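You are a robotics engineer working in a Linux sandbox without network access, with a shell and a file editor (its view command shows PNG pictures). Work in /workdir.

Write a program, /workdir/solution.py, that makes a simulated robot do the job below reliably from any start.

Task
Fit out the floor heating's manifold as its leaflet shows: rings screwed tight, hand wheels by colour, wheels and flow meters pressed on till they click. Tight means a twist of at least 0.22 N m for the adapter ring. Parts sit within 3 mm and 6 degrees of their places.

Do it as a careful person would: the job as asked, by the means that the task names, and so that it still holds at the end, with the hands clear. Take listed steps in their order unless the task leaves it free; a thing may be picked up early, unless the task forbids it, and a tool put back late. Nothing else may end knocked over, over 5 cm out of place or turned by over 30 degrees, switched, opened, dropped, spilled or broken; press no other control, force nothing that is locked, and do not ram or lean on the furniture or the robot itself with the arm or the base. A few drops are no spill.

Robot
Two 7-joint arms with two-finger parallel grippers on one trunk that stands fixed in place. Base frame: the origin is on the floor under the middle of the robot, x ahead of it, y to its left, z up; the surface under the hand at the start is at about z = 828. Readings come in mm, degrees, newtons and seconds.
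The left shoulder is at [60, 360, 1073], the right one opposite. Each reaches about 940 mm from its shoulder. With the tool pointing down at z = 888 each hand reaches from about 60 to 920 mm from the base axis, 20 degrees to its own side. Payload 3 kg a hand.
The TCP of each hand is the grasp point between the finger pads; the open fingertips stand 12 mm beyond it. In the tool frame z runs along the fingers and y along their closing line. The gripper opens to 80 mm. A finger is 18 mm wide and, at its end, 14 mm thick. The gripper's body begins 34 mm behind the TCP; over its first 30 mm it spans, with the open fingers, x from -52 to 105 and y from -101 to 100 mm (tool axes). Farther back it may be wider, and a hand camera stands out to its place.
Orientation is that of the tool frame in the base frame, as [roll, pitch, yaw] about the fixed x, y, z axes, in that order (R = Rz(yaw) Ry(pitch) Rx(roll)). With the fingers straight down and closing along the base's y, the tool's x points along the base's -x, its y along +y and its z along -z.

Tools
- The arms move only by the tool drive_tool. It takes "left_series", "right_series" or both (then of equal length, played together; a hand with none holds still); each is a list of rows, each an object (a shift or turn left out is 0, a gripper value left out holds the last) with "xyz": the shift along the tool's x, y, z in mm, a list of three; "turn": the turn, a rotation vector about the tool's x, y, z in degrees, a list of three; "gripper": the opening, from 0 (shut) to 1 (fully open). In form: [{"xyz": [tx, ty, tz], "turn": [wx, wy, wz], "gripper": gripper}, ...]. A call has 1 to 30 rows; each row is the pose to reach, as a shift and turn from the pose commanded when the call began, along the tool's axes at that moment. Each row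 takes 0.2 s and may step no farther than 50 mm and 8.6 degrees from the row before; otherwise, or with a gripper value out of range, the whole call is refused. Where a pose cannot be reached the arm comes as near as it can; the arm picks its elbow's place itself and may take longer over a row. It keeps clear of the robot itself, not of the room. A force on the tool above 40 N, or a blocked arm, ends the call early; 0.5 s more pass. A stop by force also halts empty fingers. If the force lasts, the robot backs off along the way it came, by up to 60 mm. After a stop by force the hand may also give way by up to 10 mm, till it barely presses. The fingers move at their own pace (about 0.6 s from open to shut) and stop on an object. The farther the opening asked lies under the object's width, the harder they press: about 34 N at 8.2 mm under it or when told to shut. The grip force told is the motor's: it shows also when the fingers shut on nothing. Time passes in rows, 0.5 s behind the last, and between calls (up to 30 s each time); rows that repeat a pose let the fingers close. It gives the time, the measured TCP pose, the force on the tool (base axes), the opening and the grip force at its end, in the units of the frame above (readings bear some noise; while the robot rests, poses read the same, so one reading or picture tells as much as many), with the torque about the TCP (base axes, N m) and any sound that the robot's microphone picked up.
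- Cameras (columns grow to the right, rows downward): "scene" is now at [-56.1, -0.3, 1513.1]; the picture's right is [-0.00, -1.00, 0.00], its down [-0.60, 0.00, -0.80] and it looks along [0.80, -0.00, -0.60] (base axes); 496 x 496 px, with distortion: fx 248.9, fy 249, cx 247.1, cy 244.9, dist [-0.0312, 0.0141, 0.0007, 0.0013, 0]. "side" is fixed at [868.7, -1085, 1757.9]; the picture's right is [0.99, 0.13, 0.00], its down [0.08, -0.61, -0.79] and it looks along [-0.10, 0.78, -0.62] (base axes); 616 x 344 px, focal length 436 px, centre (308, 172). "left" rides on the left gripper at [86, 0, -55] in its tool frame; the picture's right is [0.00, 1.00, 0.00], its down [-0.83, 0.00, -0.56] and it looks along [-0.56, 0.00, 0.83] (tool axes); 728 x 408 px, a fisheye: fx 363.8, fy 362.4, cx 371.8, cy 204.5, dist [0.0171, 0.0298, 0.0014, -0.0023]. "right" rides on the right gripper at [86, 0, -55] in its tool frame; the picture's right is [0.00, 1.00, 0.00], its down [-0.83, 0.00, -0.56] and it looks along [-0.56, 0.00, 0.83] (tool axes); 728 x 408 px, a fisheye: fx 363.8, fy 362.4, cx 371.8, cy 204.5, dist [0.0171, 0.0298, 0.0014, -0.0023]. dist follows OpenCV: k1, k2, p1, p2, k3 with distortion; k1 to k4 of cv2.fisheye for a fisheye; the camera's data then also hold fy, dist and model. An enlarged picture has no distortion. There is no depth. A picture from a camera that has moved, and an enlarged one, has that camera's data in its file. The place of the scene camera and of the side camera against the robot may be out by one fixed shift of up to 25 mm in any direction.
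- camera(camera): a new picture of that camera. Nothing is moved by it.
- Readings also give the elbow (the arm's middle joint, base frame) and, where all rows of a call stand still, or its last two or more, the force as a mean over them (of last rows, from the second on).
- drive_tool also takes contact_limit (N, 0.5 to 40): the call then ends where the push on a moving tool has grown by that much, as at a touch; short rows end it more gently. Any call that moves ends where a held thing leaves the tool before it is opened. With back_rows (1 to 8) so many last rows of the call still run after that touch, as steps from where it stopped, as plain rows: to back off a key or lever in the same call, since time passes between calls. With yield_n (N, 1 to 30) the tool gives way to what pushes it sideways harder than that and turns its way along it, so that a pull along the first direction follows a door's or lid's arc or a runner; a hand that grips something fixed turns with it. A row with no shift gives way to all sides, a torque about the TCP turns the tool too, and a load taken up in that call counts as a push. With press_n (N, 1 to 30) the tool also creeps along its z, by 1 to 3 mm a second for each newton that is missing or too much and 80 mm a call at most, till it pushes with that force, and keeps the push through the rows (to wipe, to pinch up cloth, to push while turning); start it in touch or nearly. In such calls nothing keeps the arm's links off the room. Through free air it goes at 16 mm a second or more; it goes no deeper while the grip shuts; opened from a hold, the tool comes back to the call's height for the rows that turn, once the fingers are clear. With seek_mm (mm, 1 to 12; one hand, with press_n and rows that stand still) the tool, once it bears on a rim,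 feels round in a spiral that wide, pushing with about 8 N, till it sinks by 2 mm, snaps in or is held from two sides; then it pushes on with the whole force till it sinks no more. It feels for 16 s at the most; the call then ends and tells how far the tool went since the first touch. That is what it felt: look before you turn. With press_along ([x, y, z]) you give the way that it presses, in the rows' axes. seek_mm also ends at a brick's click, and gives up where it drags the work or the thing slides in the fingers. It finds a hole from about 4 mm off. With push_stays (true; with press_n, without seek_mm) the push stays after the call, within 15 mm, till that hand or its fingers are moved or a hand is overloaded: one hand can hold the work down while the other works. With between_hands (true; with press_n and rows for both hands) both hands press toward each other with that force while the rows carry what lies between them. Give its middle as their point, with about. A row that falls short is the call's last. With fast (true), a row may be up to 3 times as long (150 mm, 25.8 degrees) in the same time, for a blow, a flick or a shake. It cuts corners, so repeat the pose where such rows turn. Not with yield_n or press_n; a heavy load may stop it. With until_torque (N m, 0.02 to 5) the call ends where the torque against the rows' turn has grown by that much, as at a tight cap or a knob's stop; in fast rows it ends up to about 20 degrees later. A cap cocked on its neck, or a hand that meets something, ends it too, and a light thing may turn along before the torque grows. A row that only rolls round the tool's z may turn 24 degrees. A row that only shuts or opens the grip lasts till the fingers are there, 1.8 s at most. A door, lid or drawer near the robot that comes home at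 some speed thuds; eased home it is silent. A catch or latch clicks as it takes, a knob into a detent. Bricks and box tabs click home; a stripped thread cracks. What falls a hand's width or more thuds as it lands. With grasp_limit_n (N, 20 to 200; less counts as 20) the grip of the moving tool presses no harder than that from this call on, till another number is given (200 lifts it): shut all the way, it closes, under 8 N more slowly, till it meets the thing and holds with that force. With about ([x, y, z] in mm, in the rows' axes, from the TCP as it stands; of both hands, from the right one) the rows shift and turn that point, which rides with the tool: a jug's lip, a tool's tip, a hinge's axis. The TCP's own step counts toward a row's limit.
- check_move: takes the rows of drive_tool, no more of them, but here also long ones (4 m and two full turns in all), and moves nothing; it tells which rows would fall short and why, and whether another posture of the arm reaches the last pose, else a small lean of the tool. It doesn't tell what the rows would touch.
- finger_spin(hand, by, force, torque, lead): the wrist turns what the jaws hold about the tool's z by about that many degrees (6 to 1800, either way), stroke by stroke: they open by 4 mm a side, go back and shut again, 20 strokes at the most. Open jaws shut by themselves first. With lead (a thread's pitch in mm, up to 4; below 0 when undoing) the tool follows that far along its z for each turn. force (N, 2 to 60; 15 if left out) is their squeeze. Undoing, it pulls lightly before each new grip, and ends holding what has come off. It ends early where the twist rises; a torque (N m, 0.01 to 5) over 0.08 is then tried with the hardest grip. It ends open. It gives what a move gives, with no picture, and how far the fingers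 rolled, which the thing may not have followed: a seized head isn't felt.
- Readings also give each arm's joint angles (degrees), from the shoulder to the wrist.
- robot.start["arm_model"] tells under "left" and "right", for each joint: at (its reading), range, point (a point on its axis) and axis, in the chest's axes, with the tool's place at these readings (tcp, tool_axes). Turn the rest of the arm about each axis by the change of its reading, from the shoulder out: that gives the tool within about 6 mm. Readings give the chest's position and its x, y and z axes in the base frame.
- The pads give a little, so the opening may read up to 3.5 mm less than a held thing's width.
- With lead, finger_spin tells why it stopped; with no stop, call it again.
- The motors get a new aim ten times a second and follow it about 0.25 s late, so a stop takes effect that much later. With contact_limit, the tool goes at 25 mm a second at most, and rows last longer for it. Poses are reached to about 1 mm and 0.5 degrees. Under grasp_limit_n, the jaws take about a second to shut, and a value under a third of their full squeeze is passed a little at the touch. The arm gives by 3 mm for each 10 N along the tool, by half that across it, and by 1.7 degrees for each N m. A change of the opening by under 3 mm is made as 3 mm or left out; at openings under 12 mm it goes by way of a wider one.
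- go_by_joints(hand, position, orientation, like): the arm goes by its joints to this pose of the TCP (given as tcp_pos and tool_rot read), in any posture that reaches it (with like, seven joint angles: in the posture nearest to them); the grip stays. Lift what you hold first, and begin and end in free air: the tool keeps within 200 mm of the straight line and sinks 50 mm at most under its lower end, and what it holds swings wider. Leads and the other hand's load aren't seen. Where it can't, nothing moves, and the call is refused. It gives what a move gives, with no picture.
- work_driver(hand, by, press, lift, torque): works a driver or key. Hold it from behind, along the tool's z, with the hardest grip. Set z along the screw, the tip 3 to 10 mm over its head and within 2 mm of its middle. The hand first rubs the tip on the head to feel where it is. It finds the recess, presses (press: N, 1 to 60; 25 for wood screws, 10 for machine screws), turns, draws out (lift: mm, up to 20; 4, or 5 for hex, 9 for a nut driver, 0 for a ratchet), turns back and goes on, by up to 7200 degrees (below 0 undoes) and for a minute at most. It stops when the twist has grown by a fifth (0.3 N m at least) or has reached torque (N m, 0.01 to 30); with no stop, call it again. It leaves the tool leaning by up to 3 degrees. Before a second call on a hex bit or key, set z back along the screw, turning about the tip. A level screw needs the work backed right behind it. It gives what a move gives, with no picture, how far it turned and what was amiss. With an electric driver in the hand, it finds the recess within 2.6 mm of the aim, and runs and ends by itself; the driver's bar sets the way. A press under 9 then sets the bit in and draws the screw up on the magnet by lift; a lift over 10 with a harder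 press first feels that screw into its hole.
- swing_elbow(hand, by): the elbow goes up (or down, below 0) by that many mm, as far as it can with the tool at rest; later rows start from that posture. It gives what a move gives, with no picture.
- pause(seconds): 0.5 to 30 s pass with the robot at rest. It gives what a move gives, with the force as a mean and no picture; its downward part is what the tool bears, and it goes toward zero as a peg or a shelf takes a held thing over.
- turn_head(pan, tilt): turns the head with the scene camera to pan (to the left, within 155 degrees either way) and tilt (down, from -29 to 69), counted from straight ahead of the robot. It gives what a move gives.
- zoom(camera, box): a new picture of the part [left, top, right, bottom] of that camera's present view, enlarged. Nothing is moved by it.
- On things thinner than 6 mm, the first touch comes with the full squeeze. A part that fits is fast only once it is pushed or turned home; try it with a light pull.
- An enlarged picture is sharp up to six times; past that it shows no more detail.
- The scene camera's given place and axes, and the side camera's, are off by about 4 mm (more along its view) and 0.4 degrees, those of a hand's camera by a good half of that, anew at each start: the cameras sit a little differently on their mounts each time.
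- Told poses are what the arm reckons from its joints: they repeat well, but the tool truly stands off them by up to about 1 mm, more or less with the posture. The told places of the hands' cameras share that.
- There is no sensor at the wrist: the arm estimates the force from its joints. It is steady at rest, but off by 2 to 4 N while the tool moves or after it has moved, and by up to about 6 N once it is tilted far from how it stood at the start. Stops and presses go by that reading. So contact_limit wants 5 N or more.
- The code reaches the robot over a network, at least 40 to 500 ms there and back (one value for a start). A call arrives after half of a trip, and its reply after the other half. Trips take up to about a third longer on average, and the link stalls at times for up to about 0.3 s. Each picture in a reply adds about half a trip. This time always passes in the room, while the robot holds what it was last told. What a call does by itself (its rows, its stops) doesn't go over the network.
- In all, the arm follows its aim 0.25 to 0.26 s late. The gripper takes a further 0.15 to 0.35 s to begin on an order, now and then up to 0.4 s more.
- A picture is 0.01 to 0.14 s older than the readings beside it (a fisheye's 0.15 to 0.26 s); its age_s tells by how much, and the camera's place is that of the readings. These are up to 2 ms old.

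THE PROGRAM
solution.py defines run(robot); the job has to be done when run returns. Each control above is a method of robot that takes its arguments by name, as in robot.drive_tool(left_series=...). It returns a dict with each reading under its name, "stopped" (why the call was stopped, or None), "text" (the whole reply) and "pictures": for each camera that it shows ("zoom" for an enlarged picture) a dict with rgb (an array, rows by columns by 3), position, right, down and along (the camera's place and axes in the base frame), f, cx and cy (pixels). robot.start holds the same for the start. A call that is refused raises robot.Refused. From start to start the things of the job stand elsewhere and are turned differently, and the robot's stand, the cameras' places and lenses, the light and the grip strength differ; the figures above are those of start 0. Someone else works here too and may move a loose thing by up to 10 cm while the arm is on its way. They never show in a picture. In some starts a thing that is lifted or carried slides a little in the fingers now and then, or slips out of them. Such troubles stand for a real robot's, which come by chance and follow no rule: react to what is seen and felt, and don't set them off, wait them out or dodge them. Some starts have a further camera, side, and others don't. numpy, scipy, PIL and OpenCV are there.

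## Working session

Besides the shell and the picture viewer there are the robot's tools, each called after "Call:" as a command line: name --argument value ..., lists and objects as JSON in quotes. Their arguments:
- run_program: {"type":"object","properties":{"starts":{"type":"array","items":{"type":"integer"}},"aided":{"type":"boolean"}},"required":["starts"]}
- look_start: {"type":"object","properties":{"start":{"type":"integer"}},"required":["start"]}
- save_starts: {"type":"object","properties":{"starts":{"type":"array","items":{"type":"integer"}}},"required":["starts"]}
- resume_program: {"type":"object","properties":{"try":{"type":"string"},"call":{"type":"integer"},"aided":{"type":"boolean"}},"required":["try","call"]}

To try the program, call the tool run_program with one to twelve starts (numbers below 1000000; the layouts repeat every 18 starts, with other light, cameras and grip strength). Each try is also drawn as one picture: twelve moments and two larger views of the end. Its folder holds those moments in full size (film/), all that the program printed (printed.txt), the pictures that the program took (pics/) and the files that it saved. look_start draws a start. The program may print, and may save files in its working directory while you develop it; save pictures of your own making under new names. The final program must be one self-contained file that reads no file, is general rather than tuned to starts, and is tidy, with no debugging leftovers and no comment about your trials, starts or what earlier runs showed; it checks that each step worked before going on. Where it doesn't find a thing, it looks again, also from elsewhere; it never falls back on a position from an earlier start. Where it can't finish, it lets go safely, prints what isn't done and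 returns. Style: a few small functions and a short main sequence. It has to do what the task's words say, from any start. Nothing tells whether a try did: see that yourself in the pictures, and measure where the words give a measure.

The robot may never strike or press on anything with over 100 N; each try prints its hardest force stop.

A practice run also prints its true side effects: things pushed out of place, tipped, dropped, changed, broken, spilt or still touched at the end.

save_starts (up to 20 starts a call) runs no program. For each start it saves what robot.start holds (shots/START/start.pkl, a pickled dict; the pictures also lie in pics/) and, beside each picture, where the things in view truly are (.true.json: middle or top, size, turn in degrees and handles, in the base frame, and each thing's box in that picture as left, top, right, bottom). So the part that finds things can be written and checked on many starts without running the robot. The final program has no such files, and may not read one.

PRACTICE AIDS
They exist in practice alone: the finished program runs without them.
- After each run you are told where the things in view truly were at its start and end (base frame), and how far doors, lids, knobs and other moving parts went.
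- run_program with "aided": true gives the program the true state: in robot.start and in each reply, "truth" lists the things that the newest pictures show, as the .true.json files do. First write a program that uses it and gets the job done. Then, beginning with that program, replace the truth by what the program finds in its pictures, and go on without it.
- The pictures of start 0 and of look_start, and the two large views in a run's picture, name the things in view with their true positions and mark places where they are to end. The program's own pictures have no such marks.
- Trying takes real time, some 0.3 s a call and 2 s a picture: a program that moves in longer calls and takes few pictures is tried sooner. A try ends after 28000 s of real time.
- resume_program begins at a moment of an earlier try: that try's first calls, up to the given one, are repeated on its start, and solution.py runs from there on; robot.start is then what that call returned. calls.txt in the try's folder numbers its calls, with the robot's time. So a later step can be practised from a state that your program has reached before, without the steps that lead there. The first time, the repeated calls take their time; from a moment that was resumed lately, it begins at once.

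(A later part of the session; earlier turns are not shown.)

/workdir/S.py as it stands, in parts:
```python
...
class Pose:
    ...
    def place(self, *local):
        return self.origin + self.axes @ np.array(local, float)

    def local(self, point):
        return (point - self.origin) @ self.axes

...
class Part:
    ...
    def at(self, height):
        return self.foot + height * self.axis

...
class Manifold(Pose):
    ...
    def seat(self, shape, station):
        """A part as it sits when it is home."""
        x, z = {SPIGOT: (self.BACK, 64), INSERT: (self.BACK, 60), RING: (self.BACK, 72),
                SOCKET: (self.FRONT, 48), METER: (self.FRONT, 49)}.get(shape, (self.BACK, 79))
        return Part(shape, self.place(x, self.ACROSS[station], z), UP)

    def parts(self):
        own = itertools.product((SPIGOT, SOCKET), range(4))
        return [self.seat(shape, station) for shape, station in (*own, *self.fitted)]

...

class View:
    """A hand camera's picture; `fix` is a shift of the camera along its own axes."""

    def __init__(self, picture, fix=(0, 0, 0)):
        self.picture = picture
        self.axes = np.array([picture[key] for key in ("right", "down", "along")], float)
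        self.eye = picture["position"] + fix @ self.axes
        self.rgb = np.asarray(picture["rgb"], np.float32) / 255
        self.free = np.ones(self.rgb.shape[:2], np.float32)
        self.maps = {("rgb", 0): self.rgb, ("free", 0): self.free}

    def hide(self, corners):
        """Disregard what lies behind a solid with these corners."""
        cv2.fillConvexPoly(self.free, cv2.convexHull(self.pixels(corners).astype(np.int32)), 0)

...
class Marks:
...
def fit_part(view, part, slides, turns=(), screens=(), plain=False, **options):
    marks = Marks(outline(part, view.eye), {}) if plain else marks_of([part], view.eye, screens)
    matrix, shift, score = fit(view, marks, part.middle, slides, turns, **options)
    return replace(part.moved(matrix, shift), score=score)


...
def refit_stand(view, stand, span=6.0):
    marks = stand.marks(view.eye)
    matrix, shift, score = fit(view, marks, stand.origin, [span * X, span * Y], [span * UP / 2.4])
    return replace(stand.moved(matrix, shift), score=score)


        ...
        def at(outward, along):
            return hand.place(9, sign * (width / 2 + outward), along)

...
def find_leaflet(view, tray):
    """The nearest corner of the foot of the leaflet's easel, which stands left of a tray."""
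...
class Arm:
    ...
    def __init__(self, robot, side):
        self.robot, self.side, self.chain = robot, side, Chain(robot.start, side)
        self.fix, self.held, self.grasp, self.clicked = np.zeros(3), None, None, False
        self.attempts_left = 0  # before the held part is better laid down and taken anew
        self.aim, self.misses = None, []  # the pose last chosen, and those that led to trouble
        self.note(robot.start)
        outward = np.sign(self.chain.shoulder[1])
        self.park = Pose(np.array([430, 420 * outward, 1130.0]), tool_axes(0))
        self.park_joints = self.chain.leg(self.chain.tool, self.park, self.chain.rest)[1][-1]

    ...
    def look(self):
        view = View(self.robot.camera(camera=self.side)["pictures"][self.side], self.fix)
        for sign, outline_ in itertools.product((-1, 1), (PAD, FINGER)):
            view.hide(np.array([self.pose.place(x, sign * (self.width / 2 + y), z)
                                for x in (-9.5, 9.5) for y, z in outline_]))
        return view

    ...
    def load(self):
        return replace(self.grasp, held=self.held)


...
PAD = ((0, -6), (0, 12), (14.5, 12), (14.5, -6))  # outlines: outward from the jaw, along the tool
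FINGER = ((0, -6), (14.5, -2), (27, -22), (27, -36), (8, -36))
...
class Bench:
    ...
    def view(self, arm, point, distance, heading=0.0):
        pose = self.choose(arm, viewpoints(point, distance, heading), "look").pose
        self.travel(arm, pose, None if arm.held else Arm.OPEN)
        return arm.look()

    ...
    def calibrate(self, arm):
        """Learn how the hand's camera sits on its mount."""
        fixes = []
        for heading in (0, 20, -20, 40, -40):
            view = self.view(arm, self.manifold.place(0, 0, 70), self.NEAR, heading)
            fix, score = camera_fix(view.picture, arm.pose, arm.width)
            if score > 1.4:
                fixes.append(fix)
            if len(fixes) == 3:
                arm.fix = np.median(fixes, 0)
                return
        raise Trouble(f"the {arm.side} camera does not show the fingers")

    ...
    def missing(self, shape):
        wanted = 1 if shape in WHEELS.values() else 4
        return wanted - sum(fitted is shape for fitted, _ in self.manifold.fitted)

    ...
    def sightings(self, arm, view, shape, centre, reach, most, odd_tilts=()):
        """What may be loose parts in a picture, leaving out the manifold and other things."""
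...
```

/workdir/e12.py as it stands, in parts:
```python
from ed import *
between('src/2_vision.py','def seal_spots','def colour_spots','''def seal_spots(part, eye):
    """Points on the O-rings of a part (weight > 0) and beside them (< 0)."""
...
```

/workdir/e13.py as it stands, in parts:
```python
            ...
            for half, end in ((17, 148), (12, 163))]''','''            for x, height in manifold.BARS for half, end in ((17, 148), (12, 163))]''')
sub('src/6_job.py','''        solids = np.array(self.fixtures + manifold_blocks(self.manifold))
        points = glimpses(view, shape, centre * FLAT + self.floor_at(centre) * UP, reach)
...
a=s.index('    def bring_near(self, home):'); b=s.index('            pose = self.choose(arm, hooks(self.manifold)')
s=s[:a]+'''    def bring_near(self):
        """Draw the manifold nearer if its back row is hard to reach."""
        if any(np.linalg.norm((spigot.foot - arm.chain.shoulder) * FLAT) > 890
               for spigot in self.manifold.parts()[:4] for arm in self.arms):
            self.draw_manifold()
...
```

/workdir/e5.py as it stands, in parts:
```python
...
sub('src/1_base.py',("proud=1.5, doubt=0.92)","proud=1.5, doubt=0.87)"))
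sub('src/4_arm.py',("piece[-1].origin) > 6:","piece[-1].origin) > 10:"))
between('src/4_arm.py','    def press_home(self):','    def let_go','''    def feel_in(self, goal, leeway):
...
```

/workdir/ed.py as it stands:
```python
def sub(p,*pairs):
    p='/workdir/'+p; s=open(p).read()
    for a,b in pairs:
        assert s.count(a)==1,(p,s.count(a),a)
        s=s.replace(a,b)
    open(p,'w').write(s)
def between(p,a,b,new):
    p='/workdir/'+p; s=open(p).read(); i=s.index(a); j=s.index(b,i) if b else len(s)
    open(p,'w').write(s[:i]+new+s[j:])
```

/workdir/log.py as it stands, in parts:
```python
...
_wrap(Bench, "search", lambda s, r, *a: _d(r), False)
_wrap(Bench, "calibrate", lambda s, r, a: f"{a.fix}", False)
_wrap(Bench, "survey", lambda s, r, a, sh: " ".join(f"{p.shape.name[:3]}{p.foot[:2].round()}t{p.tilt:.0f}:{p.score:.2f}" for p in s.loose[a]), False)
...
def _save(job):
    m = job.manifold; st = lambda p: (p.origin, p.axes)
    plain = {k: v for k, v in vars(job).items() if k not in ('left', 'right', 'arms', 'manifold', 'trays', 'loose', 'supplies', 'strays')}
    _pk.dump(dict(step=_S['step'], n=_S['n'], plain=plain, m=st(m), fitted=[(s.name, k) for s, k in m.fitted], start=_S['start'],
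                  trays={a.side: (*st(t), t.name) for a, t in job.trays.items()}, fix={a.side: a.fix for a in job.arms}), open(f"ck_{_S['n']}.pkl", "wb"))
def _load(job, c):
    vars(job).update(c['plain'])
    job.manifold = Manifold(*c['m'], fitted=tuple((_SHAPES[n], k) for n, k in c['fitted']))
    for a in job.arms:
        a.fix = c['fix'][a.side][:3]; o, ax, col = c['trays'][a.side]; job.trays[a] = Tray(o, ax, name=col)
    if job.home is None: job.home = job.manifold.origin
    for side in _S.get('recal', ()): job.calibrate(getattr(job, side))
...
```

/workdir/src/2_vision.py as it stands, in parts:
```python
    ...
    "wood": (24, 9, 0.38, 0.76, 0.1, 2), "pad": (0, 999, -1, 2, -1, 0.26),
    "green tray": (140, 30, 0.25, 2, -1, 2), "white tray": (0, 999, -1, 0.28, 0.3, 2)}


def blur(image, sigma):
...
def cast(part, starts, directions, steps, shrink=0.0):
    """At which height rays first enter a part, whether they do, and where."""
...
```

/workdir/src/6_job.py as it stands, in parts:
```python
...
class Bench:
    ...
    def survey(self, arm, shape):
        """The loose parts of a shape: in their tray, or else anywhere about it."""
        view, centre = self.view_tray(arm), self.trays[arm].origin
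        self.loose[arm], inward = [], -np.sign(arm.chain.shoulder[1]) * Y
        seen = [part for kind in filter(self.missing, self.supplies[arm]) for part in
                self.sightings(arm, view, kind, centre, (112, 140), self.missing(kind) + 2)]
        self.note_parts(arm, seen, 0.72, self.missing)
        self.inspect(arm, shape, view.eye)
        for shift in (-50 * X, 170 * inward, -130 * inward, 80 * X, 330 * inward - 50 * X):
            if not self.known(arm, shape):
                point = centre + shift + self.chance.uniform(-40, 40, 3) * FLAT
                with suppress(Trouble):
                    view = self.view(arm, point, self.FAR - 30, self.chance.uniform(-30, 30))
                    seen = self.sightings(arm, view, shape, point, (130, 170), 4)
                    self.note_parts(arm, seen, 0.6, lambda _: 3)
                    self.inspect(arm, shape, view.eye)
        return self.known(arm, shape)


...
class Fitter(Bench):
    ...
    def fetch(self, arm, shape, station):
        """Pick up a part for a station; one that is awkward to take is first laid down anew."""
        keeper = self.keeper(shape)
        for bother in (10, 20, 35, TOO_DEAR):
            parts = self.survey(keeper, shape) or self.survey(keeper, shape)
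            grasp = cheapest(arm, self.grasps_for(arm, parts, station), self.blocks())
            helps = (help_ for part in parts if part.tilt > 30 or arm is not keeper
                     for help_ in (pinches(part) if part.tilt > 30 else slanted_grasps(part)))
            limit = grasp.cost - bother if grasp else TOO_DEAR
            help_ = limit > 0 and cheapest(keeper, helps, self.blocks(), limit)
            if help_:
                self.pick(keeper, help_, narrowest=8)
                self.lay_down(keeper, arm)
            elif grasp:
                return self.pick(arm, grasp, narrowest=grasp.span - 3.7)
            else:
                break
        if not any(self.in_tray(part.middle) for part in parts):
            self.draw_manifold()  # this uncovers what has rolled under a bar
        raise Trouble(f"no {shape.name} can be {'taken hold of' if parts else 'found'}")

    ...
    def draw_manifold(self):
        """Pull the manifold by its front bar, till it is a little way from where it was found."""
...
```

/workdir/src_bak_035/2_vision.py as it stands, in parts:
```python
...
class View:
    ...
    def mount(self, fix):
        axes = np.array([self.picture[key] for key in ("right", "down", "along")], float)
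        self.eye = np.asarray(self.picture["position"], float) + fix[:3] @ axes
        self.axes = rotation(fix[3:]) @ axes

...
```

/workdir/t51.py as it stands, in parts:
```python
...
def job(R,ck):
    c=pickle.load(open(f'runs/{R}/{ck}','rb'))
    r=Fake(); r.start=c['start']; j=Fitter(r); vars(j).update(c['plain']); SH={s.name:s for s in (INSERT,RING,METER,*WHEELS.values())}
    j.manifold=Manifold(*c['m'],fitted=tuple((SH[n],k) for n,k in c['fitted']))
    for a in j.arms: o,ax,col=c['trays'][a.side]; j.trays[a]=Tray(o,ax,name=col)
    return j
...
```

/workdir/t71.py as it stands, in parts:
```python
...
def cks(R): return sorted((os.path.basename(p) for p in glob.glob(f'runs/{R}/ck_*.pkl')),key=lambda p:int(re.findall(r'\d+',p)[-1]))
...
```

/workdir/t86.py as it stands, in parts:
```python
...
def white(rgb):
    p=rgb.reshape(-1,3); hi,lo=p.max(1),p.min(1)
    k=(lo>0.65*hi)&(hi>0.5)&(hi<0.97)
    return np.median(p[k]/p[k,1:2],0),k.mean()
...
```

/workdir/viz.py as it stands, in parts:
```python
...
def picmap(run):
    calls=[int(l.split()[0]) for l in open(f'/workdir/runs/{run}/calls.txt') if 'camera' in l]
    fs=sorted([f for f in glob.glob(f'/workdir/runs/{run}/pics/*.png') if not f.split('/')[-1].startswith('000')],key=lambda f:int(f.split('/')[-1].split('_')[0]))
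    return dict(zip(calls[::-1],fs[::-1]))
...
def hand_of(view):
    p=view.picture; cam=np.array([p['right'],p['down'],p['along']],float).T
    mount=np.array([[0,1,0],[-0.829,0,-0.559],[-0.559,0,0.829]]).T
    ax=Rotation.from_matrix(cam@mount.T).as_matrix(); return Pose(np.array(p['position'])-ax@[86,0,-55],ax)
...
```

```bash
cd /workdir && python3 - <<'EOF'
import ed
ed.sub('src/2_vision.py',('''    """A hand camera's picture; `fix` is a shift of the camera along its own axes."""

    def __init__(self, picture, fix=(0, 0, 0)):''','''    """A hand camera's picture.

    `fix` is a shift of the camera along its own axes, `tint` the colour in which it sees white.
    """

    def __init__(self, picture, fix=(0, 0, 0), tint=(1, 1, 1)):'''),
('''self.rgb = np.asarray(picture["rgb"], np.float32) / 255''','''self.rgb = np.minimum(picture["rgb"] / np.multiply(tint, 255), 1).astype(np.float32)'''),
('''class View:''','''def tint_of(picture):
    """The hue that the bright and nearly colourless things in a picture have in common."""
    rgb = View(picture).rgb.reshape(-1, 3)
    low, high = rgb.min(1), rgb.max(1)
    pale = rgb[(low > 0.65 * high) & (high > 0.5) & (high < 0.97)]
    return np.median(pale / pale[:, 1:2], 0) if len(pale) > 1000 else np.ones(3)


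class View:'''))
ed.sub('src/4_arm.py',('''        self.fix, self.held, self.grasp, self.clicked = np.zeros(3), None, None, False
''','''        self.fix, self.tint = np.zeros(3), np.ones(3)
        self.held, self.grasp, self.clicked = None, None, False
'''),('''        view = View(self.robot.camera(camera=self.side)["pictures"][self.side], self.fix)''','''        view = View(self.robot.camera(camera=self.side)["pictures"][self.side], self.fix, self.tint)'''))
ed.sub('src/6_job.py',('''        """Learn how the hand's camera sits on its mount."""
        fixes = []''','''        """Learn how the hand's camera sits on its mount, and how it tints what it sees."""
        samples = []'''),('''                fixes.append(fix)
            if len(fixes) == 3:
                arm.fix = np.median(fixes, 0)
''','''                samples.append((fix, tint_of(view.picture)))
            if len(samples) == 3:
                arm.fix, arm.tint = np.median(samples, 0)
'''))
ed.sub('log.py',('lambda s, r, a: f"{a.fix}"','lambda s, r, a: f"{a.fix} tint {a.tint.round(2).tolist()}"'),
("fix={a.side: a.fix for a in job.arms})","fix={a.side: a.fix for a in job.arms}, tint={a.side: a.tint for a in job.arms})"),
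("        a.fix = c['fix'][a.side][:3];","        a.tint = c.get('tint', {}).get(a.side, a.tint); a.fix = c['fix'][a.side][:3];"))
EOF
cat > t87.py <<'EOF'
from t71 import *
import S as SS
def mk(f,fix,tint,w=80):
    p=load(f); p['position']=np.array(p['position']); v=SS.View(p,fix,tint); h=hand_of(v)
    for sign,o in itertools.product((-1,1),(PAD,FINGER)):
        v.hide(np.array([h.place(x,sign*(w/2+y),z) for x in (-9.5,9.5) for y,z in o]))
    return v
for R in sys.argv[1:]:
    m=picmap(R); C=cks(R); c0=pickle.load(open(f'runs/{R}/{C[0]}','rb')); fix=c0['fix']
    cal={'right':[m[k] for k in (7,9,11)],'left':[m[k] for k in (18,20,22)]}
    T={s:np.median([tint_of(load(f)) for f in fs],0) for s,fs in cal.items()}
    print(R,{s:(np.round(t.astype(float),2).tolist(),np.ptp([tint_of(load(f)) for f in cal[s]],axis=0).max().round(3).item()) for s,t in T.items()})
    for name,tt in (('raw ',lambda s:np.ones(3)),('med ',lambda s:T[s]/[1.03,1,.96]),('pure',lambda s:T[s])):
        res=collections.defaultdict(list)
        for ck in C:
            c=pickle.load(open(f'runs/{R}/{ck}','rb')); j=job(R,ck); st=c['step']
            if st in (3,5,7,9,15,16,17,18,19,21):
                f=m[max(k for k in m if k<=c['n'])]; s='left' if 'left' in f else 'right'; v=mk(f,fix[s],tt(s))
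                *others,seat=j.manifold.parts(); seat=replace(seat,foot=seat.at(0 if seat.shape.clicks else seat.shape.proud))
                res['c'+seat.shape.name[:3]].append(fit_part(v,seat,[1.5*X,1.5*Y],screens=others).score)
                res['man'].append(refit_stand(v,j.manifold,2).score)
            if st in (2,14):
                arm=j.left if st==2 else j.right
                f=m[min(k for k in m if k>c['n'])]; v=mk(f,fix[arm.side],tt(arm.side))
                if arm.side not in f: continue
                res['tray'+arm.side[0]].append(refit_stand(v,j.trays[arm],9).score)
                if st==2: res['leaf'].append(j.trays[arm].local(find_leaflet(v,j.trays[arm]).origin)[1])
                for sh in j.supplies[arm]:
                    n=j.missing(sh); ps=sorted([p.score for p in j.sightings(arm,v,sh,j.trays[arm].origin,(112,140),n+2)])[::-1]
                    res[sh.name[:3]]+=ps[:n]
                    if ps[n:]: res['x'+sh.name[:3]]=[max(ps[n:])]
        print('  ',name,' '.join(f'{k}{min(x):.2f}' for k,x in res.items()),flush=True)
EOF
python3 t87.py 050_start300 040_start104 039_start91 044_start207 > o1.txt 2>&1 & python3 t87.py 044_start206 040_start98 039_start90 041_start54002 > o2.txt 2>&1; wait; cat o1.txt o2.txt
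```

```text
050_start300 {'right': ([1.07, 1.0, 0.93], 0.023000000044703484), 'left': ([1.18, 1.0, 0.87], 0.014999999664723873)}
   raw  trayl1.67 leaf218.00 val0.84 xval0.57 ada1.51 xada0.63 cval0.83 man1.43 cada0.89 trayr1.77 red1.89 xred0.46 yel1.80 gre1.92 blu1.87 flo1.21 xflo0.56 cred1.79 cblu1.86 cflo1.77
   med  trayl1.85 leaf213.25 val1.32 xval0.60 ada1.99 xada0.72 cval1.28 man1.56 cada1.28 trayr1.76 red1.88 xred0.45 yel1.79 gre1.91 blu1.87 flo1.20 xflo0.58 cred1.78 cblu1.86 cflo1.77
   pure trayl1.89 leaf212.28 val1.34 xval0.46 ada1.99 xada0.77 cval1.37 man1.59 cada1.38 trayr1.75 red1.87 xred0.45 yel1.77 gre1.91 blu1.87 flo1.19 xflo0.58 cred1.78 cblu1.86 cflo1.77
040_start104 {'right': ([1.05, 1.0, 0.9], 0.010999999940395355), 'left': ([1.1, 1.0, 0.85], 0.06700000166893005)}
   raw  trayl1.78 leaf208.55 val1.10 ada1.94 cval0.90 man1.53 cada1.36 trayr1.96 red1.91 xred0.53 yel1.79 gre1.98 blu1.96 flo1.21 xflo0.72 cred1.69 cyel1.77 cgre1.85 cblu1.88 cflo1.69
   med  trayl1.83 leaf207.55 val1.29 ada1.93 xada0.68 cval1.10 man1.59 cada1.45 trayr1.97 red1.91 xred0.52 yel1.80 gre1.96 blu1.97 flo1.20 xflo0.73 cred1.69 cyel1.78 cgre1.85 cblu1.89 cflo1.69
   pure trayl1.85 leaf207.55 val1.33 ada1.92 xada0.71 cval1.16 man1.59 cada1.47 trayr1.96 red1.91 xred0.51 yel1.80 gre1.97 blu1.98 flo1.18 xflo0.73 cred1.69 cyel1.78 cgre1.86 cblu1.90 cflo1.70
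039_start91 {'right': ([0.99, 1.0, 1.03], 0.012000000104308128), 'left': ([0.99, 1.0, 1.05], 0.01899999938905239)}
   raw  trayl2.00 leaf210.58 val1.41 xval0.61 ada1.52 xada0.54 cval1.62 man1.63 cada1.17 trayr2.23 red1.93 xred0.72 yel1.79 gre1.98 blu1.97 flo1.16 xflo0.68 cred1.80 cyel1.76 cgre1.84 cblu1.88 cflo1.75
   med  trayl2.00 leaf210.78 val1.41 xval0.61 ada1.89 xada0.54 cval1.53 man1.67 cada1.42 trayr2.23 red1.94 xred0.72 yel1.79 gre1.97 blu1.97 flo1.20 xflo0.68 cred1.81 cyel1.76 cgre1.84 cblu1.88 cflo1.75
   pure trayl2.00 leaf213.59 val1.41 xval0.61 ada1.71 xada0.55 cval1.58 man1.65 cada1.29 trayr2.23 red1.93 xred0.72 yel1.79 gre1.98 blu1.97 flo1.18 xflo0.68 cred1.81 cyel1.76 cgre1.84 cblu1.88 cflo1.75
044_start207 {'right': ([1.06, 1.0, 0.92], 0.007000000216066837), 'left': ([1.03, 1.0, 0.92], 0.012000000104308128)}
   raw  trayl1.98 leaf229.19 val1.25 ada2.01 cval1.15 man1.58 cada1.52 trayr1.97 red1.91 xred0.57 yel1.82 gre1.95 blu1.85 flo1.18 xflo0.72 cred1.72 cyel1.70 cgre1.87 cblu1.89 cflo1.79
   med  trayl1.99 leaf229.19 val1.27 xval0.47 ada2.01 cval1.21 man1.59 cada1.53 trayr1.98 red1.91 xred0.57 yel1.84 gre1.94 blu1.85 flo1.17 xflo0.73 cred1.72 cyel1.71 cgre1.87 cblu1.90 cflo1.79
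   pure trayl2.01 leaf229.02 val1.30 xval0.45 ada1.99 xada0.58 cval1.29 man1.60 cada1.54 trayr1.97 red1.90 xred0.56 yel1.84 gre1.93 blu1.86 flo1.16 xflo0.73 cred1.72 cyel1.69 cgre1.87 cblu1.90 cflo1.79
044_start206 {'right': ([1.1, 1.0, 0.86], 0.041999999433755875), 'left': ([1.07, 1.0, 0.88], 0.012000000104308128)}
   raw  trayl1.90 leaf190.00 val1.09 xval0.56 ada1.97 cval1.19 man1.46 cada1.20 trayr1.88 red1.94 xred0.61 yel1.81 gre1.91 blu1.88 flo1.02 xflo0.72 cred1.80 cyel1.81 cgre1.78 cblu1.83 cflo1.53
   med  trayl1.93 leaf186.50 val1.29 xval0.57 ada1.99 cval1.38 man1.55 cada1.38 trayr1.93 red1.93 xred0.60 yel1.80 gre1.90 blu1.90 flo1.01 xflo0.71 cred1.80 cyel1.78 cgre1.79 cblu1.83 cflo1.52
   pure trayl1.94 leaf189.00 val1.36 xval0.56 ada1.95 cval1.45 man1.57 cada1.44 trayr1.94 red1.93 xred0.60 yel1.72 gre1.90 blu1.91 flo0.99 xflo0.72 cred1.80 cyel1.68 cgre1.79 cblu1.83 cflo1.51
040_start98 {'right': ([1.13, 1.0, 0.9], 0.003000000026077032), 'left': ([1.07, 1.0, 0.92], 0.04399999976158142)}
   raw  trayl1.90 leaf188.38 val1.15 ada2.06 cval1.16 man1.53 cada1.44 trayr1.92 red1.91 xred0.64 yel1.81 gre1.91 blu1.87 flo1.06 xflo0.75 cred1.79 cyel1.79 cgre1.80 cblu1.82 cflo1.43
   med  trayl1.93 leaf188.35 val1.22 ada2.05 xada0.54 cval1.28 man1.61 cada1.51 trayr1.92 red1.91 xred0.63 yel1.84 gre1.91 blu1.89 flo1.02 xflo0.77 cred1.80 cyel1.80 cgre1.80 cblu1.82 cflo1.44
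   pure trayl1.95 leaf187.43 val1.28 ada2.04 xada0.58 cval1.36 man1.62 cada1.53 trayr1.92 red1.91 xred0.63 yel1.69 gre1.91 blu1.90 flo0.99 xflo0.77 cred1.80 cyel1.66 cgre1.80 cblu1.82 cflo1.44
039_start90 {'right': ([0.94, 1.0, 1.02], 0.02199999988079071), 'left': ([1.02, 1.0, 0.97], 0.004999999888241291)}
   raw  trayl1.99 leaf179.79 val1.29 ada1.93 xada0.57 cval1.29 man1.56 cada1.60 trayr1.85 red1.91 xred0.59 yel1.80 gre2.04 blu1.86 flo1.14 xflo0.75 cred1.79 cyel1.73 cgre1.84 cblu1.91 cflo1.77
   med  trayl1.99 leaf179.79 val1.27 ada1.94 xada0.55 cval1.26 man1.55 cada1.59 trayr1.84 red1.92 xred0.60 yel1.81 gre2.02 blu1.87 flo1.18 xflo0.75 cred1.78 cyel1.79 cgre1.85 cblu1.91 cflo1.77
   pure trayl1.99 leaf178.79 val1.31 ada1.93 xada0.58 cval1.33 man1.57 cada1.61 trayr1.84 red1.92 xred0.60 yel1.82 gre2.02 blu1.87 flo1.16 xflo0.75 cred1.78 cyel1.78 cgre1.84 cblu1.91 cflo1.77
041_start54002 {'right': ([1.01, 1.0, 1.01], 0.007000000216066837), 'left': ([0.98, 1.0, 1.03], 0.012000000104308128)}
   raw  trayl1.99 leaf169.84 val1.49 xval0.70 ada1.52 xada0.63 cval1.51 man1.56 cada1.35 trayr1.99 red1.94 xred0.52 yel1.79 gre1.93 blu1.94 flo0.97 xflo0.69 cred1.78 cyel1.73 cgre1.84 cblu1.89 cflo1.71
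   med  trayl2.00 leaf169.84 val1.47 xval0.71 ada1.79 xada0.62 cval1.40 man1.61 cada1.58 trayr1.98 red1.94 xred0.52 yel1.80 gre1.93 blu1.92 flo0.99 xflo0.69 cred1.78 cyel1.74 cgre1.84 cblu1.88 cflo1.72
   pure trayl1.99 leaf169.84 val1.49 xval0.70 ada1.67 xada0.62 cval1.46 man1.59 cada1.48 trayr1.99 red1.94 xred0.52 yel1.79 gre1.93 blu1.94 flo0.96 xflo0.69 cred1.78 cyel1.72 cgre1.84 cblu1.89 cflo1.72
```

```bash
cd /workdir && python3 - <<'EOF'
import ed
ed.sub('src/2_vision.py',('''    """The hue that the bright and nearly colourless things in a picture have in common."""
''','''    """A picture's colour cast, from the things in it that are bright and nearly colourless."""
'''),('''    return np.median(pale / pale[:, 1:2], 0) if len(pale) > 1000 else np.ones(3)
''','''    return np.median(pale / pale[:, 1:2], 0) / WHITE if len(pale) > 1000 else np.ones(3)
'''),('''    "green tray": (140, 30, 0.25, 2, -1, 2), "white tray": (0, 999, -1, 0.28, 0.3, 2)}
''','''    "green tray": (140, 30, 0.25, 2, -1, 2), "white tray": (0, 999, -1, 0.28, 0.3, 2)}
WHITE = (1.025, 1.0, 0.965)  # in the slightly warm light for which those colours are meant
'''),('''    `fix` is a shift of the camera along its own axes, `tint` the colour in which it sees white.
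''','''    `fix` is a shift of the camera along its own axes, `tint` its colour cast.
'''))
ed.sub('src/6_job.py',('''            self.draw_manifold()  # this uncovers what has rolled under a bar
''','''            with suppress(Trouble):
                self.draw_manifold()  # this uncovers what has rolled under a bar
'''))
EOF
cat step.py; grep -n "TRUTH\|INJECT" runs/050_start307/log.txt | cut -c1-150; awk '/done step 17/,/done step 18/' runs/050_start307/log.txt | cut -c1-260 | head -90
```

```text
import sys,re
run,step=sys.argv[1],int(sys.argv[2])
L=open(f'runs/{run}/log.txt').read().split('\n')
idx={}
for i,l in enumerate(L):
    m=re.search(r'-- (done step|GAVE UP step|skipped) (\d+)',l)
    if m: idx[int(m.group(2))]=i
a=idx.get(step-1,0); b=idx.get(step,len(L)-1)
pat=sys.argv[3] if len(sys.argv)>3 else '.'
for l in L[a+1:b+1]:
    if re.search(pat,l): print(l[:230])
75:[ 127  180]   INJECT drop [-42.3 174.3  65. ]
79:[ 133  188]   TRUTH [(688, 201, 840, 78)]
90:[ 153  227]   TRUTH [(747, 292, 844, 78)]
300:[ 593  968]   INJECT drop [ -18.3 -179.9   85. ]
304:[ 598  976]   TRUTH [(678, -158, 859, 22)]
359:[ 670 1092]   TRUTH [(747, -231, 852, 0)]
[ 578  946] -- done step 17
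[ 578  946] fit blue hand wheel 3
[ 580  950]   survey blu[ 733. -199.]t0:1.89 flo[ 687. -342.]t0:1.42 flo[ 637. -410.]t97:1.34 flo[ 710. -327.]t97:1.22 flo[ 711. -367.]t97:1.19
[ 580  950]   pick right <opt 0.1 at [ 733.2 -198.5  861. ] h36 lean0 span42+16>
[ 582  954]     see/pick d[0.4 1.4 0. ] turn 0.0 s1.97
[ 586  960]     feel_to False miss [ 0.1 -0.3 -0.3] F[-4.4  0.2  2.1]
[ 590  964]     set_jaws 0 w41.2 F[-3.9 -1.6  0.6]
[ 591  966]   choose fit the blue hand wheel <opt 0.0 at [737.2 -73.6 937.2] h40 lean0 span42+10>
[ 593  968]   INJECT drop [ -18.3 -179.9   85. ]
[ 594  970]   set_jaws 49 w49.2 F[-2.1  0.3  1.2]
[ 596  973]   TROUBLE the blue hand wheel has slipped out of the fingers 
[ 596  973] fit blue hand wheel 3
[ 598  976]   TRUTH [(678, -158, 859, 22)]
[ 600  980]   sightings blu[ 679. -156.]t31b80:1.54 r20
[ 600  980]   survey flo[ 687. -342.]t0:1.44 flo[ 637. -409.]t97:1.31 flo[ 710. -327.]t97:1.25 flo[ 711. -367.]t97:1.16 blu[ 677. -166.]t31:1.54
[ 600  980]   pick right <opt 5.0 at [ 678.9 -156.4  870.4] h89 lean8 span42+16>
[ 602  987]     see/pick d[-2.   2.5  0. ] turn 4.2 s1.33
[ 606  994]     feel_to False miss [ 0.7  0.2 -0.2] F[-1.9 -0.8  1.4]
[ 610  998]     set_jaws 0 w41.4 F[ 0.4 -0.6  4.1]
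[ 611 1000]   put_in right 3
[ 611 1000]     choose fit the blue hand wheel <opt 1.5 at [730.1 -76.  940.2] h30 lean36 span42+10>
[ 613 1003]     view_manifold <[699.4  20.7 828. ] y-2.9 s1.25>
[ 613 1003]     see/held d[-0.3 -0.1 -1.2] foot[ 0.1  0.1 -1.5] turn -1.5 s0.32
[ 613 1003]     choose fit the blue hand wheel <opt 1.4 at [729.5 -76.6 941.6] h30 lean34 span42+10>
[ 618 1012]     feel_to False miss [ 0.2 -0.3 -0.3] F[-2.2  0.2  1.7]
[ 622 1015]     see/held d[ 0.5  0.3 -0.9] foot[ 0.9  0.5 -0.9] turn -1.3 s0.36
[ 623 1017]     feel_to True miss [ 1.   1.  11.4] F[ 0.4 -1.2  1.5]
[ 624 1018]     * drive_tool [730.1, -76.3, 945.6] [179.9, 35.4, -150.2] F [0.5, -0.1, 11.0] M [0.42, -0.24, -0.09] w 41.0 g 31.1 q4 110.7  []
[ 625 1035]     * drive_tool [729.6, -75.2, 943.0] [-179.5, 34.3, -153.9] F [0.0, -2.7, 7.1] M [0.31, -0.64, -0.1] w 41.0 g 31.4 q4 110.3  ['the right tool went since the first touch: [-0.3, 1.2, -2.6]']
[ 626 1036]   * drive_tool [729.7, -75.3, 942.9] [-179.5, 34.4, -153.9] F [-1.2, -2.8, 12.1] M [0.3, -0.58, -0.13] w 41.0 g 31.6 q4 110.3  []
[ 627 1037]   * drive_tool [729.7, -75.3, 942.8] [-179.4, 34.6, -153.9] F [-1.8, -3.4, 14.6] M [0.27, -0.59, -0.11] w 41.0 g 31.2 q4 110.3  []
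[ 628 1038]   * drive_tool [729.8, -75.4, 942.8] [-179.5, 34.6, -153.9] F [-2.7, -3.7, 17.9] M [0.31, -0.51, -0.1] w 41.0 g 30.8 q4 110.3  []
[ 629 1038]   * drive_tool [729.7, -75.4, 942.8] [-179.5, 34.7, -154.0] F [-3.9, -4.0, 22.4] M [0.3, -0.47, -0.09] w 41.0 g 31.3 q4 110.3  []
[ 630 1039]   * drive_tool [729.7, -75.4, 942.7] [-179.5, 34.8, -154.0] F [-4.8, -4.5, 25.4] M [0.3, -0.46, -0.12] w 41.0 g 31.9 q4 110.4  []
[ 631 1040]   * drive_tool [729.6, -75.5, 942.7] [-179.5, 35.0, -154.0] F [-4.7, -4.5, 29.7] M [0.32, -0.55, -0.13] w 41.0 g 31.9 q4 110.5  []
[ 632 1041]   * drive_tool [729.6, -75.5, 942.7] [-179.5, 35.1, -154.0] F [-6.4, -5.3, 33.7] M [0.31, -0.47, -0.14] w 41.0 g 31.4 q4 110.5  []
[ 633 1042]   * drive_tool [729.6, -75.6, 942.6] [-179.4, 35.4, -154.0] F [-7.2, -5.6, 37.6] M [0.3, -0.51, -0.12] w 41.0 g 31.0 q4 110.6  []
[ 634 1043]   * drive_tool [730.2, -76.2, 940.5] [-179.6, 35.4, -154.1] F [-3.6, 1.3, -0.5] M [0.17, -0.37, -0.21] w 41.2 g 31.6 q4 110.8  the force on the tool passed its limit at 41 N (the readings are from after the stop); the commanded pose is now the meas
[ 635 1044]   * drive_tool [730.2, -76.1, 940.5] [-179.5, 35.3, -154.0] F [-4.7, 0.4, -0.8] M [0.13, -0.35, -0.21] w 41.2 g 32.1 q4 110.7  []
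[ 635 1044]   TROUBLE the blue hand wheel does not click 
[ 636 1045] fit blue hand wheel 3
[ 636 1045]   put_in right 3
[ 636 1045]     choose fit the blue hand wheel <opt 1.5 at [730.6 -79.1 941.3] h50 lean35 span42+10>
[ 638 1048]     view_manifold <[699.3  21.1 828. ] y-2.4 s1.13>
[ 638 1048]     see/held d[0.9 0.9 1.7] foot[0.6 0.7 1.9] turn 1.2 s0.31
[ 638 1048]     choose fit the blue hand wheel <opt 1.7 at [731.2 -78.4 938. ] h50 lean37 span42+10>
[ 643 1057]     feel_to False miss [0.7 0.3 0.1] F[-1.2 -0.2  1. ]
[ 646 1059]     see/held d[0.4 0.5 2.7] foot[0.3 0.3 2.7] turn 0.5 s0.38
[ 647 1060]     feel_to True miss [-0.  -0.8  9.9] F[-1.2 -1.5  0.4]
[ 648 1061]   * drive_tool [731.3, -79.2, 940.2] [-179.7, 37.4, -129.8] F [-1.6, -1.3, 3.4] M [0.21, -0.25, 0.0] w 41.2 g 31.9 q4 107.8  []
[ 649 1062]   * drive_tool [731.3, -79.2, 940.1] [-179.6, 37.4, -129.8] F [-3.7, -2.8, 8.9] M [0.16, -0.21, -0.01] w 41.2 g 31.8 q4 107.8  []
[ 650 1063]   * drive_tool [731.3, -79.2, 940.1] [-179.5, 37.4, -129.7] F [-5.0, -3.2, 12.5] M [0.14, -0.17, -0.01] w 41.2 g 31.7 q4 107.8  []
[ 651 1064]   * drive_tool [731.2, -79.2, 940.1] [-179.4, 37.5, -129.6] F [-6.0, -3.4, 17.4] M [0.14, -0.15, -0.01] w 41.2 g 32.0 q4 107.9  []
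[ 652 1065]   * drive_tool [731.2, -79.2, 940.1] [-179.3, 37.6, -129.5] F [-7.0, -3.8, 20.6] M [0.14, -0.14, -0.02] w 41.2 g 31.8 q4 107.9  []
[ 653 1066]   * drive_tool [731.1, -79.2, 940.1] [-179.2, 37.7, -129.4] F [-7.8, -3.7, 25.4] M [0.14, -0.13, 0.0] w 41.2 g 31.7 q4 107.9  []
[ 654 1066]   * drive_tool [731.1, -79.2, 940.1] [-179.1, 37.8, -129.3] F [-8.8, -4.0, 29.0] M [0.16, -0.13, 0.03] w 41.2 g 31.6 q4 108.0  []
[ 655 1067]   * drive_tool [731.1, -79.2, 940.0] [-179.0, 38.0, -129.2] F [-10.1, -4.0, 33.4] M [0.28, -0.14, -0.04] w 41.2 g 31.9 q4 108.0  []
[ 656 1068]   * drive_tool [731.2, -79.1, 939.7] [-178.8, 38.2, -129.1] F [-10.7, -3.9, 37.0] M [0.24, -0.17, 0.01] w 41.2 g 31.9 q4 108.1  []
[ 657 1069]   * drive_tool [732.2, -78.6, 935.6] [-178.8, 38.3, -129.0] F [-6.5, -2.3, 36.6] M [0.26, -0.09, 0.17] w 41.4 g 33.2 q4 107.9  []
[ 658 1070]   * drive_tool [732.3, -78.8, 935.7] [-178.8, 38.3, -129.0] F [-5.1, -1.2, 5.0] M [0.19, -0.16, -0.02] w 41.4 g 32.4 q4 108.0  the force on the tool passed its limit at 40 N (the readings are from after the stop); the commanded pose is now the meas
[ 659 1071]   * drive_tool [732.3, -78.8, 935.7] [-178.8, 38.2, -129.0] F [-5.3, -1.5, 5.3] M [0.19, -0.18, 0.01] w 41.4 g 32.2 q4 108.0  []
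[ 659 1071]   TROUBLE the blue hand wheel does not click 
[ 660 1072] fit blue hand wheel 3
[ 660 1072]   lay_down right right
[ 662 1076]     see/held d[1.  0.  2.5] foot[1.2 0.  2.4] turn -0.5 s0.23
[ 665 1085]     feel_to True miss [-0.1 -0.2  2.4] F[-2.5  0.2  1.5]
[ 667 1087]     set_jaws 58 w57.6 F[-2.9  1.1  0.1]
[ 670 1092]   TRUTH [(747, -231, 852, 0)]
[ 670 1092]   survey blu[ 746. -232.]t0:1.97 flo[ 686. -342.]t0:1.41 flo[ 636. -410.]t97:1.34 flo[ 710. -327.]t97:1.23 flo[ 711. -367.]t97:1.18
[ 670 1092]   pick right <opt 0.1 at [ 746.3 -232.1  861. ] h12 lean0 span42+16>
[ 672 1096]     see/pick d[0.9 1.4 0. ] turn 0.0 s1.92
[ 676 1102]     feel_to False miss [0.2 0.4 0. ] F[-2.3 -0.6  0.7]
[ 680 1107]     set_jaws 0 w41.8 F[-2.6 -2.4  0.9]
[ 681 1108]   put_in right 3
[ 681 1108]     choose fit the blue hand wheel <opt 0.1 at [737.3 -73.6 937.2] h60 lean0 span42+10>
[ 683 1110]     view_manifold <[699.4  21.  828. ] y-2.5 s1.12>
[ 683 1110]     see/held d[-0.1 -0.1 -0.6] foot[-0.3 -0.3 -0.6] turn 0.8 s0.62
[ 683 1110]     choose fit the blue hand wheel <opt 0.1 at [737.2 -73.8 937.8] h60 lean1 span42+10>
[ 686 1116]     feel_to False miss [-0.   0.4  0.3] F[-2.4 -1.   1.2]
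[ 690 1120]     see/held d[-0.2 -0.3 -0.3] foot[-0.2 -0.4 -0.3] turn 0.2 s0.47
[ 691 1122]     feel_to True miss [0.4 0.6 6. ] F[-1.  -0.7  2.1]
[ 692 1122]   * drive_tool [737.5, -73.3, 936.4] [-179.7, 0.9, -120.1] F [-1.0, 0.7, 5.9] M [0.12, -0.1, 0.0] w 41.8 g 32.5 q4 78.2  []
[ 693 1123]   * drive_tool [737.8, -73.2, 936.3] [-179.5, 0.9, -120.2] F [0.0, 0.8, 9.3] M [0.1, -0.18, 0.02] w 41.8 g 32.7 q4 78.3  []
[ 694 1124]   * drive_tool [737.9, -73.1, 936.3] [-179.5, 1.0, -120.2] F [-0.3, 0.1, 11.1] M [0.16, -0.16, -0.01] w 41.8 g 33.2 q4 78.4  []
[ 695 1125]   * drive_tool [737.8, -73.2, 936.2] [-179.5, 1.1, -120.2] F [-1.9, -0.6, 16.0] M [0.11, -0.08, 0.0] w 41.8 g 32.9 q4 78.5  []
[ 696 1126]   * drive_tool [738.0, -73.0, 936.1] [-179.4, 1.2, -120.2] F [-2.8, -0.9, 19.1] M [0.12, -0.06, 0.0] w 41.8 g 33.0 q4 78.5  []
[ 697 1127]   * drive_tool [737.8, -72.6, 934.7] [-179.5, 1.3, -120.0] F [-5.6, -3.6, 21.8] M [0.33, 0.06, 0.08] w 41.6 g 32.8 q4 78.6  ['heard: snap']
[ 698 1128]   * drive_tool [737.8, -72.5, 934.7] [-179.6, 1.0, -120.0] F [0.7, 0.1, 0.5] M [0.33, -0.15, 0.08] w 41.6 g 32.6 q4 78.3  []
[ 698 1128]   press_home [737.8 -72.5 934.7] F[0.7 0.1 0.5]
[ 700 1130]   set_jaws 58 w57.8 F[-1.7  0.4  0.5]
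```

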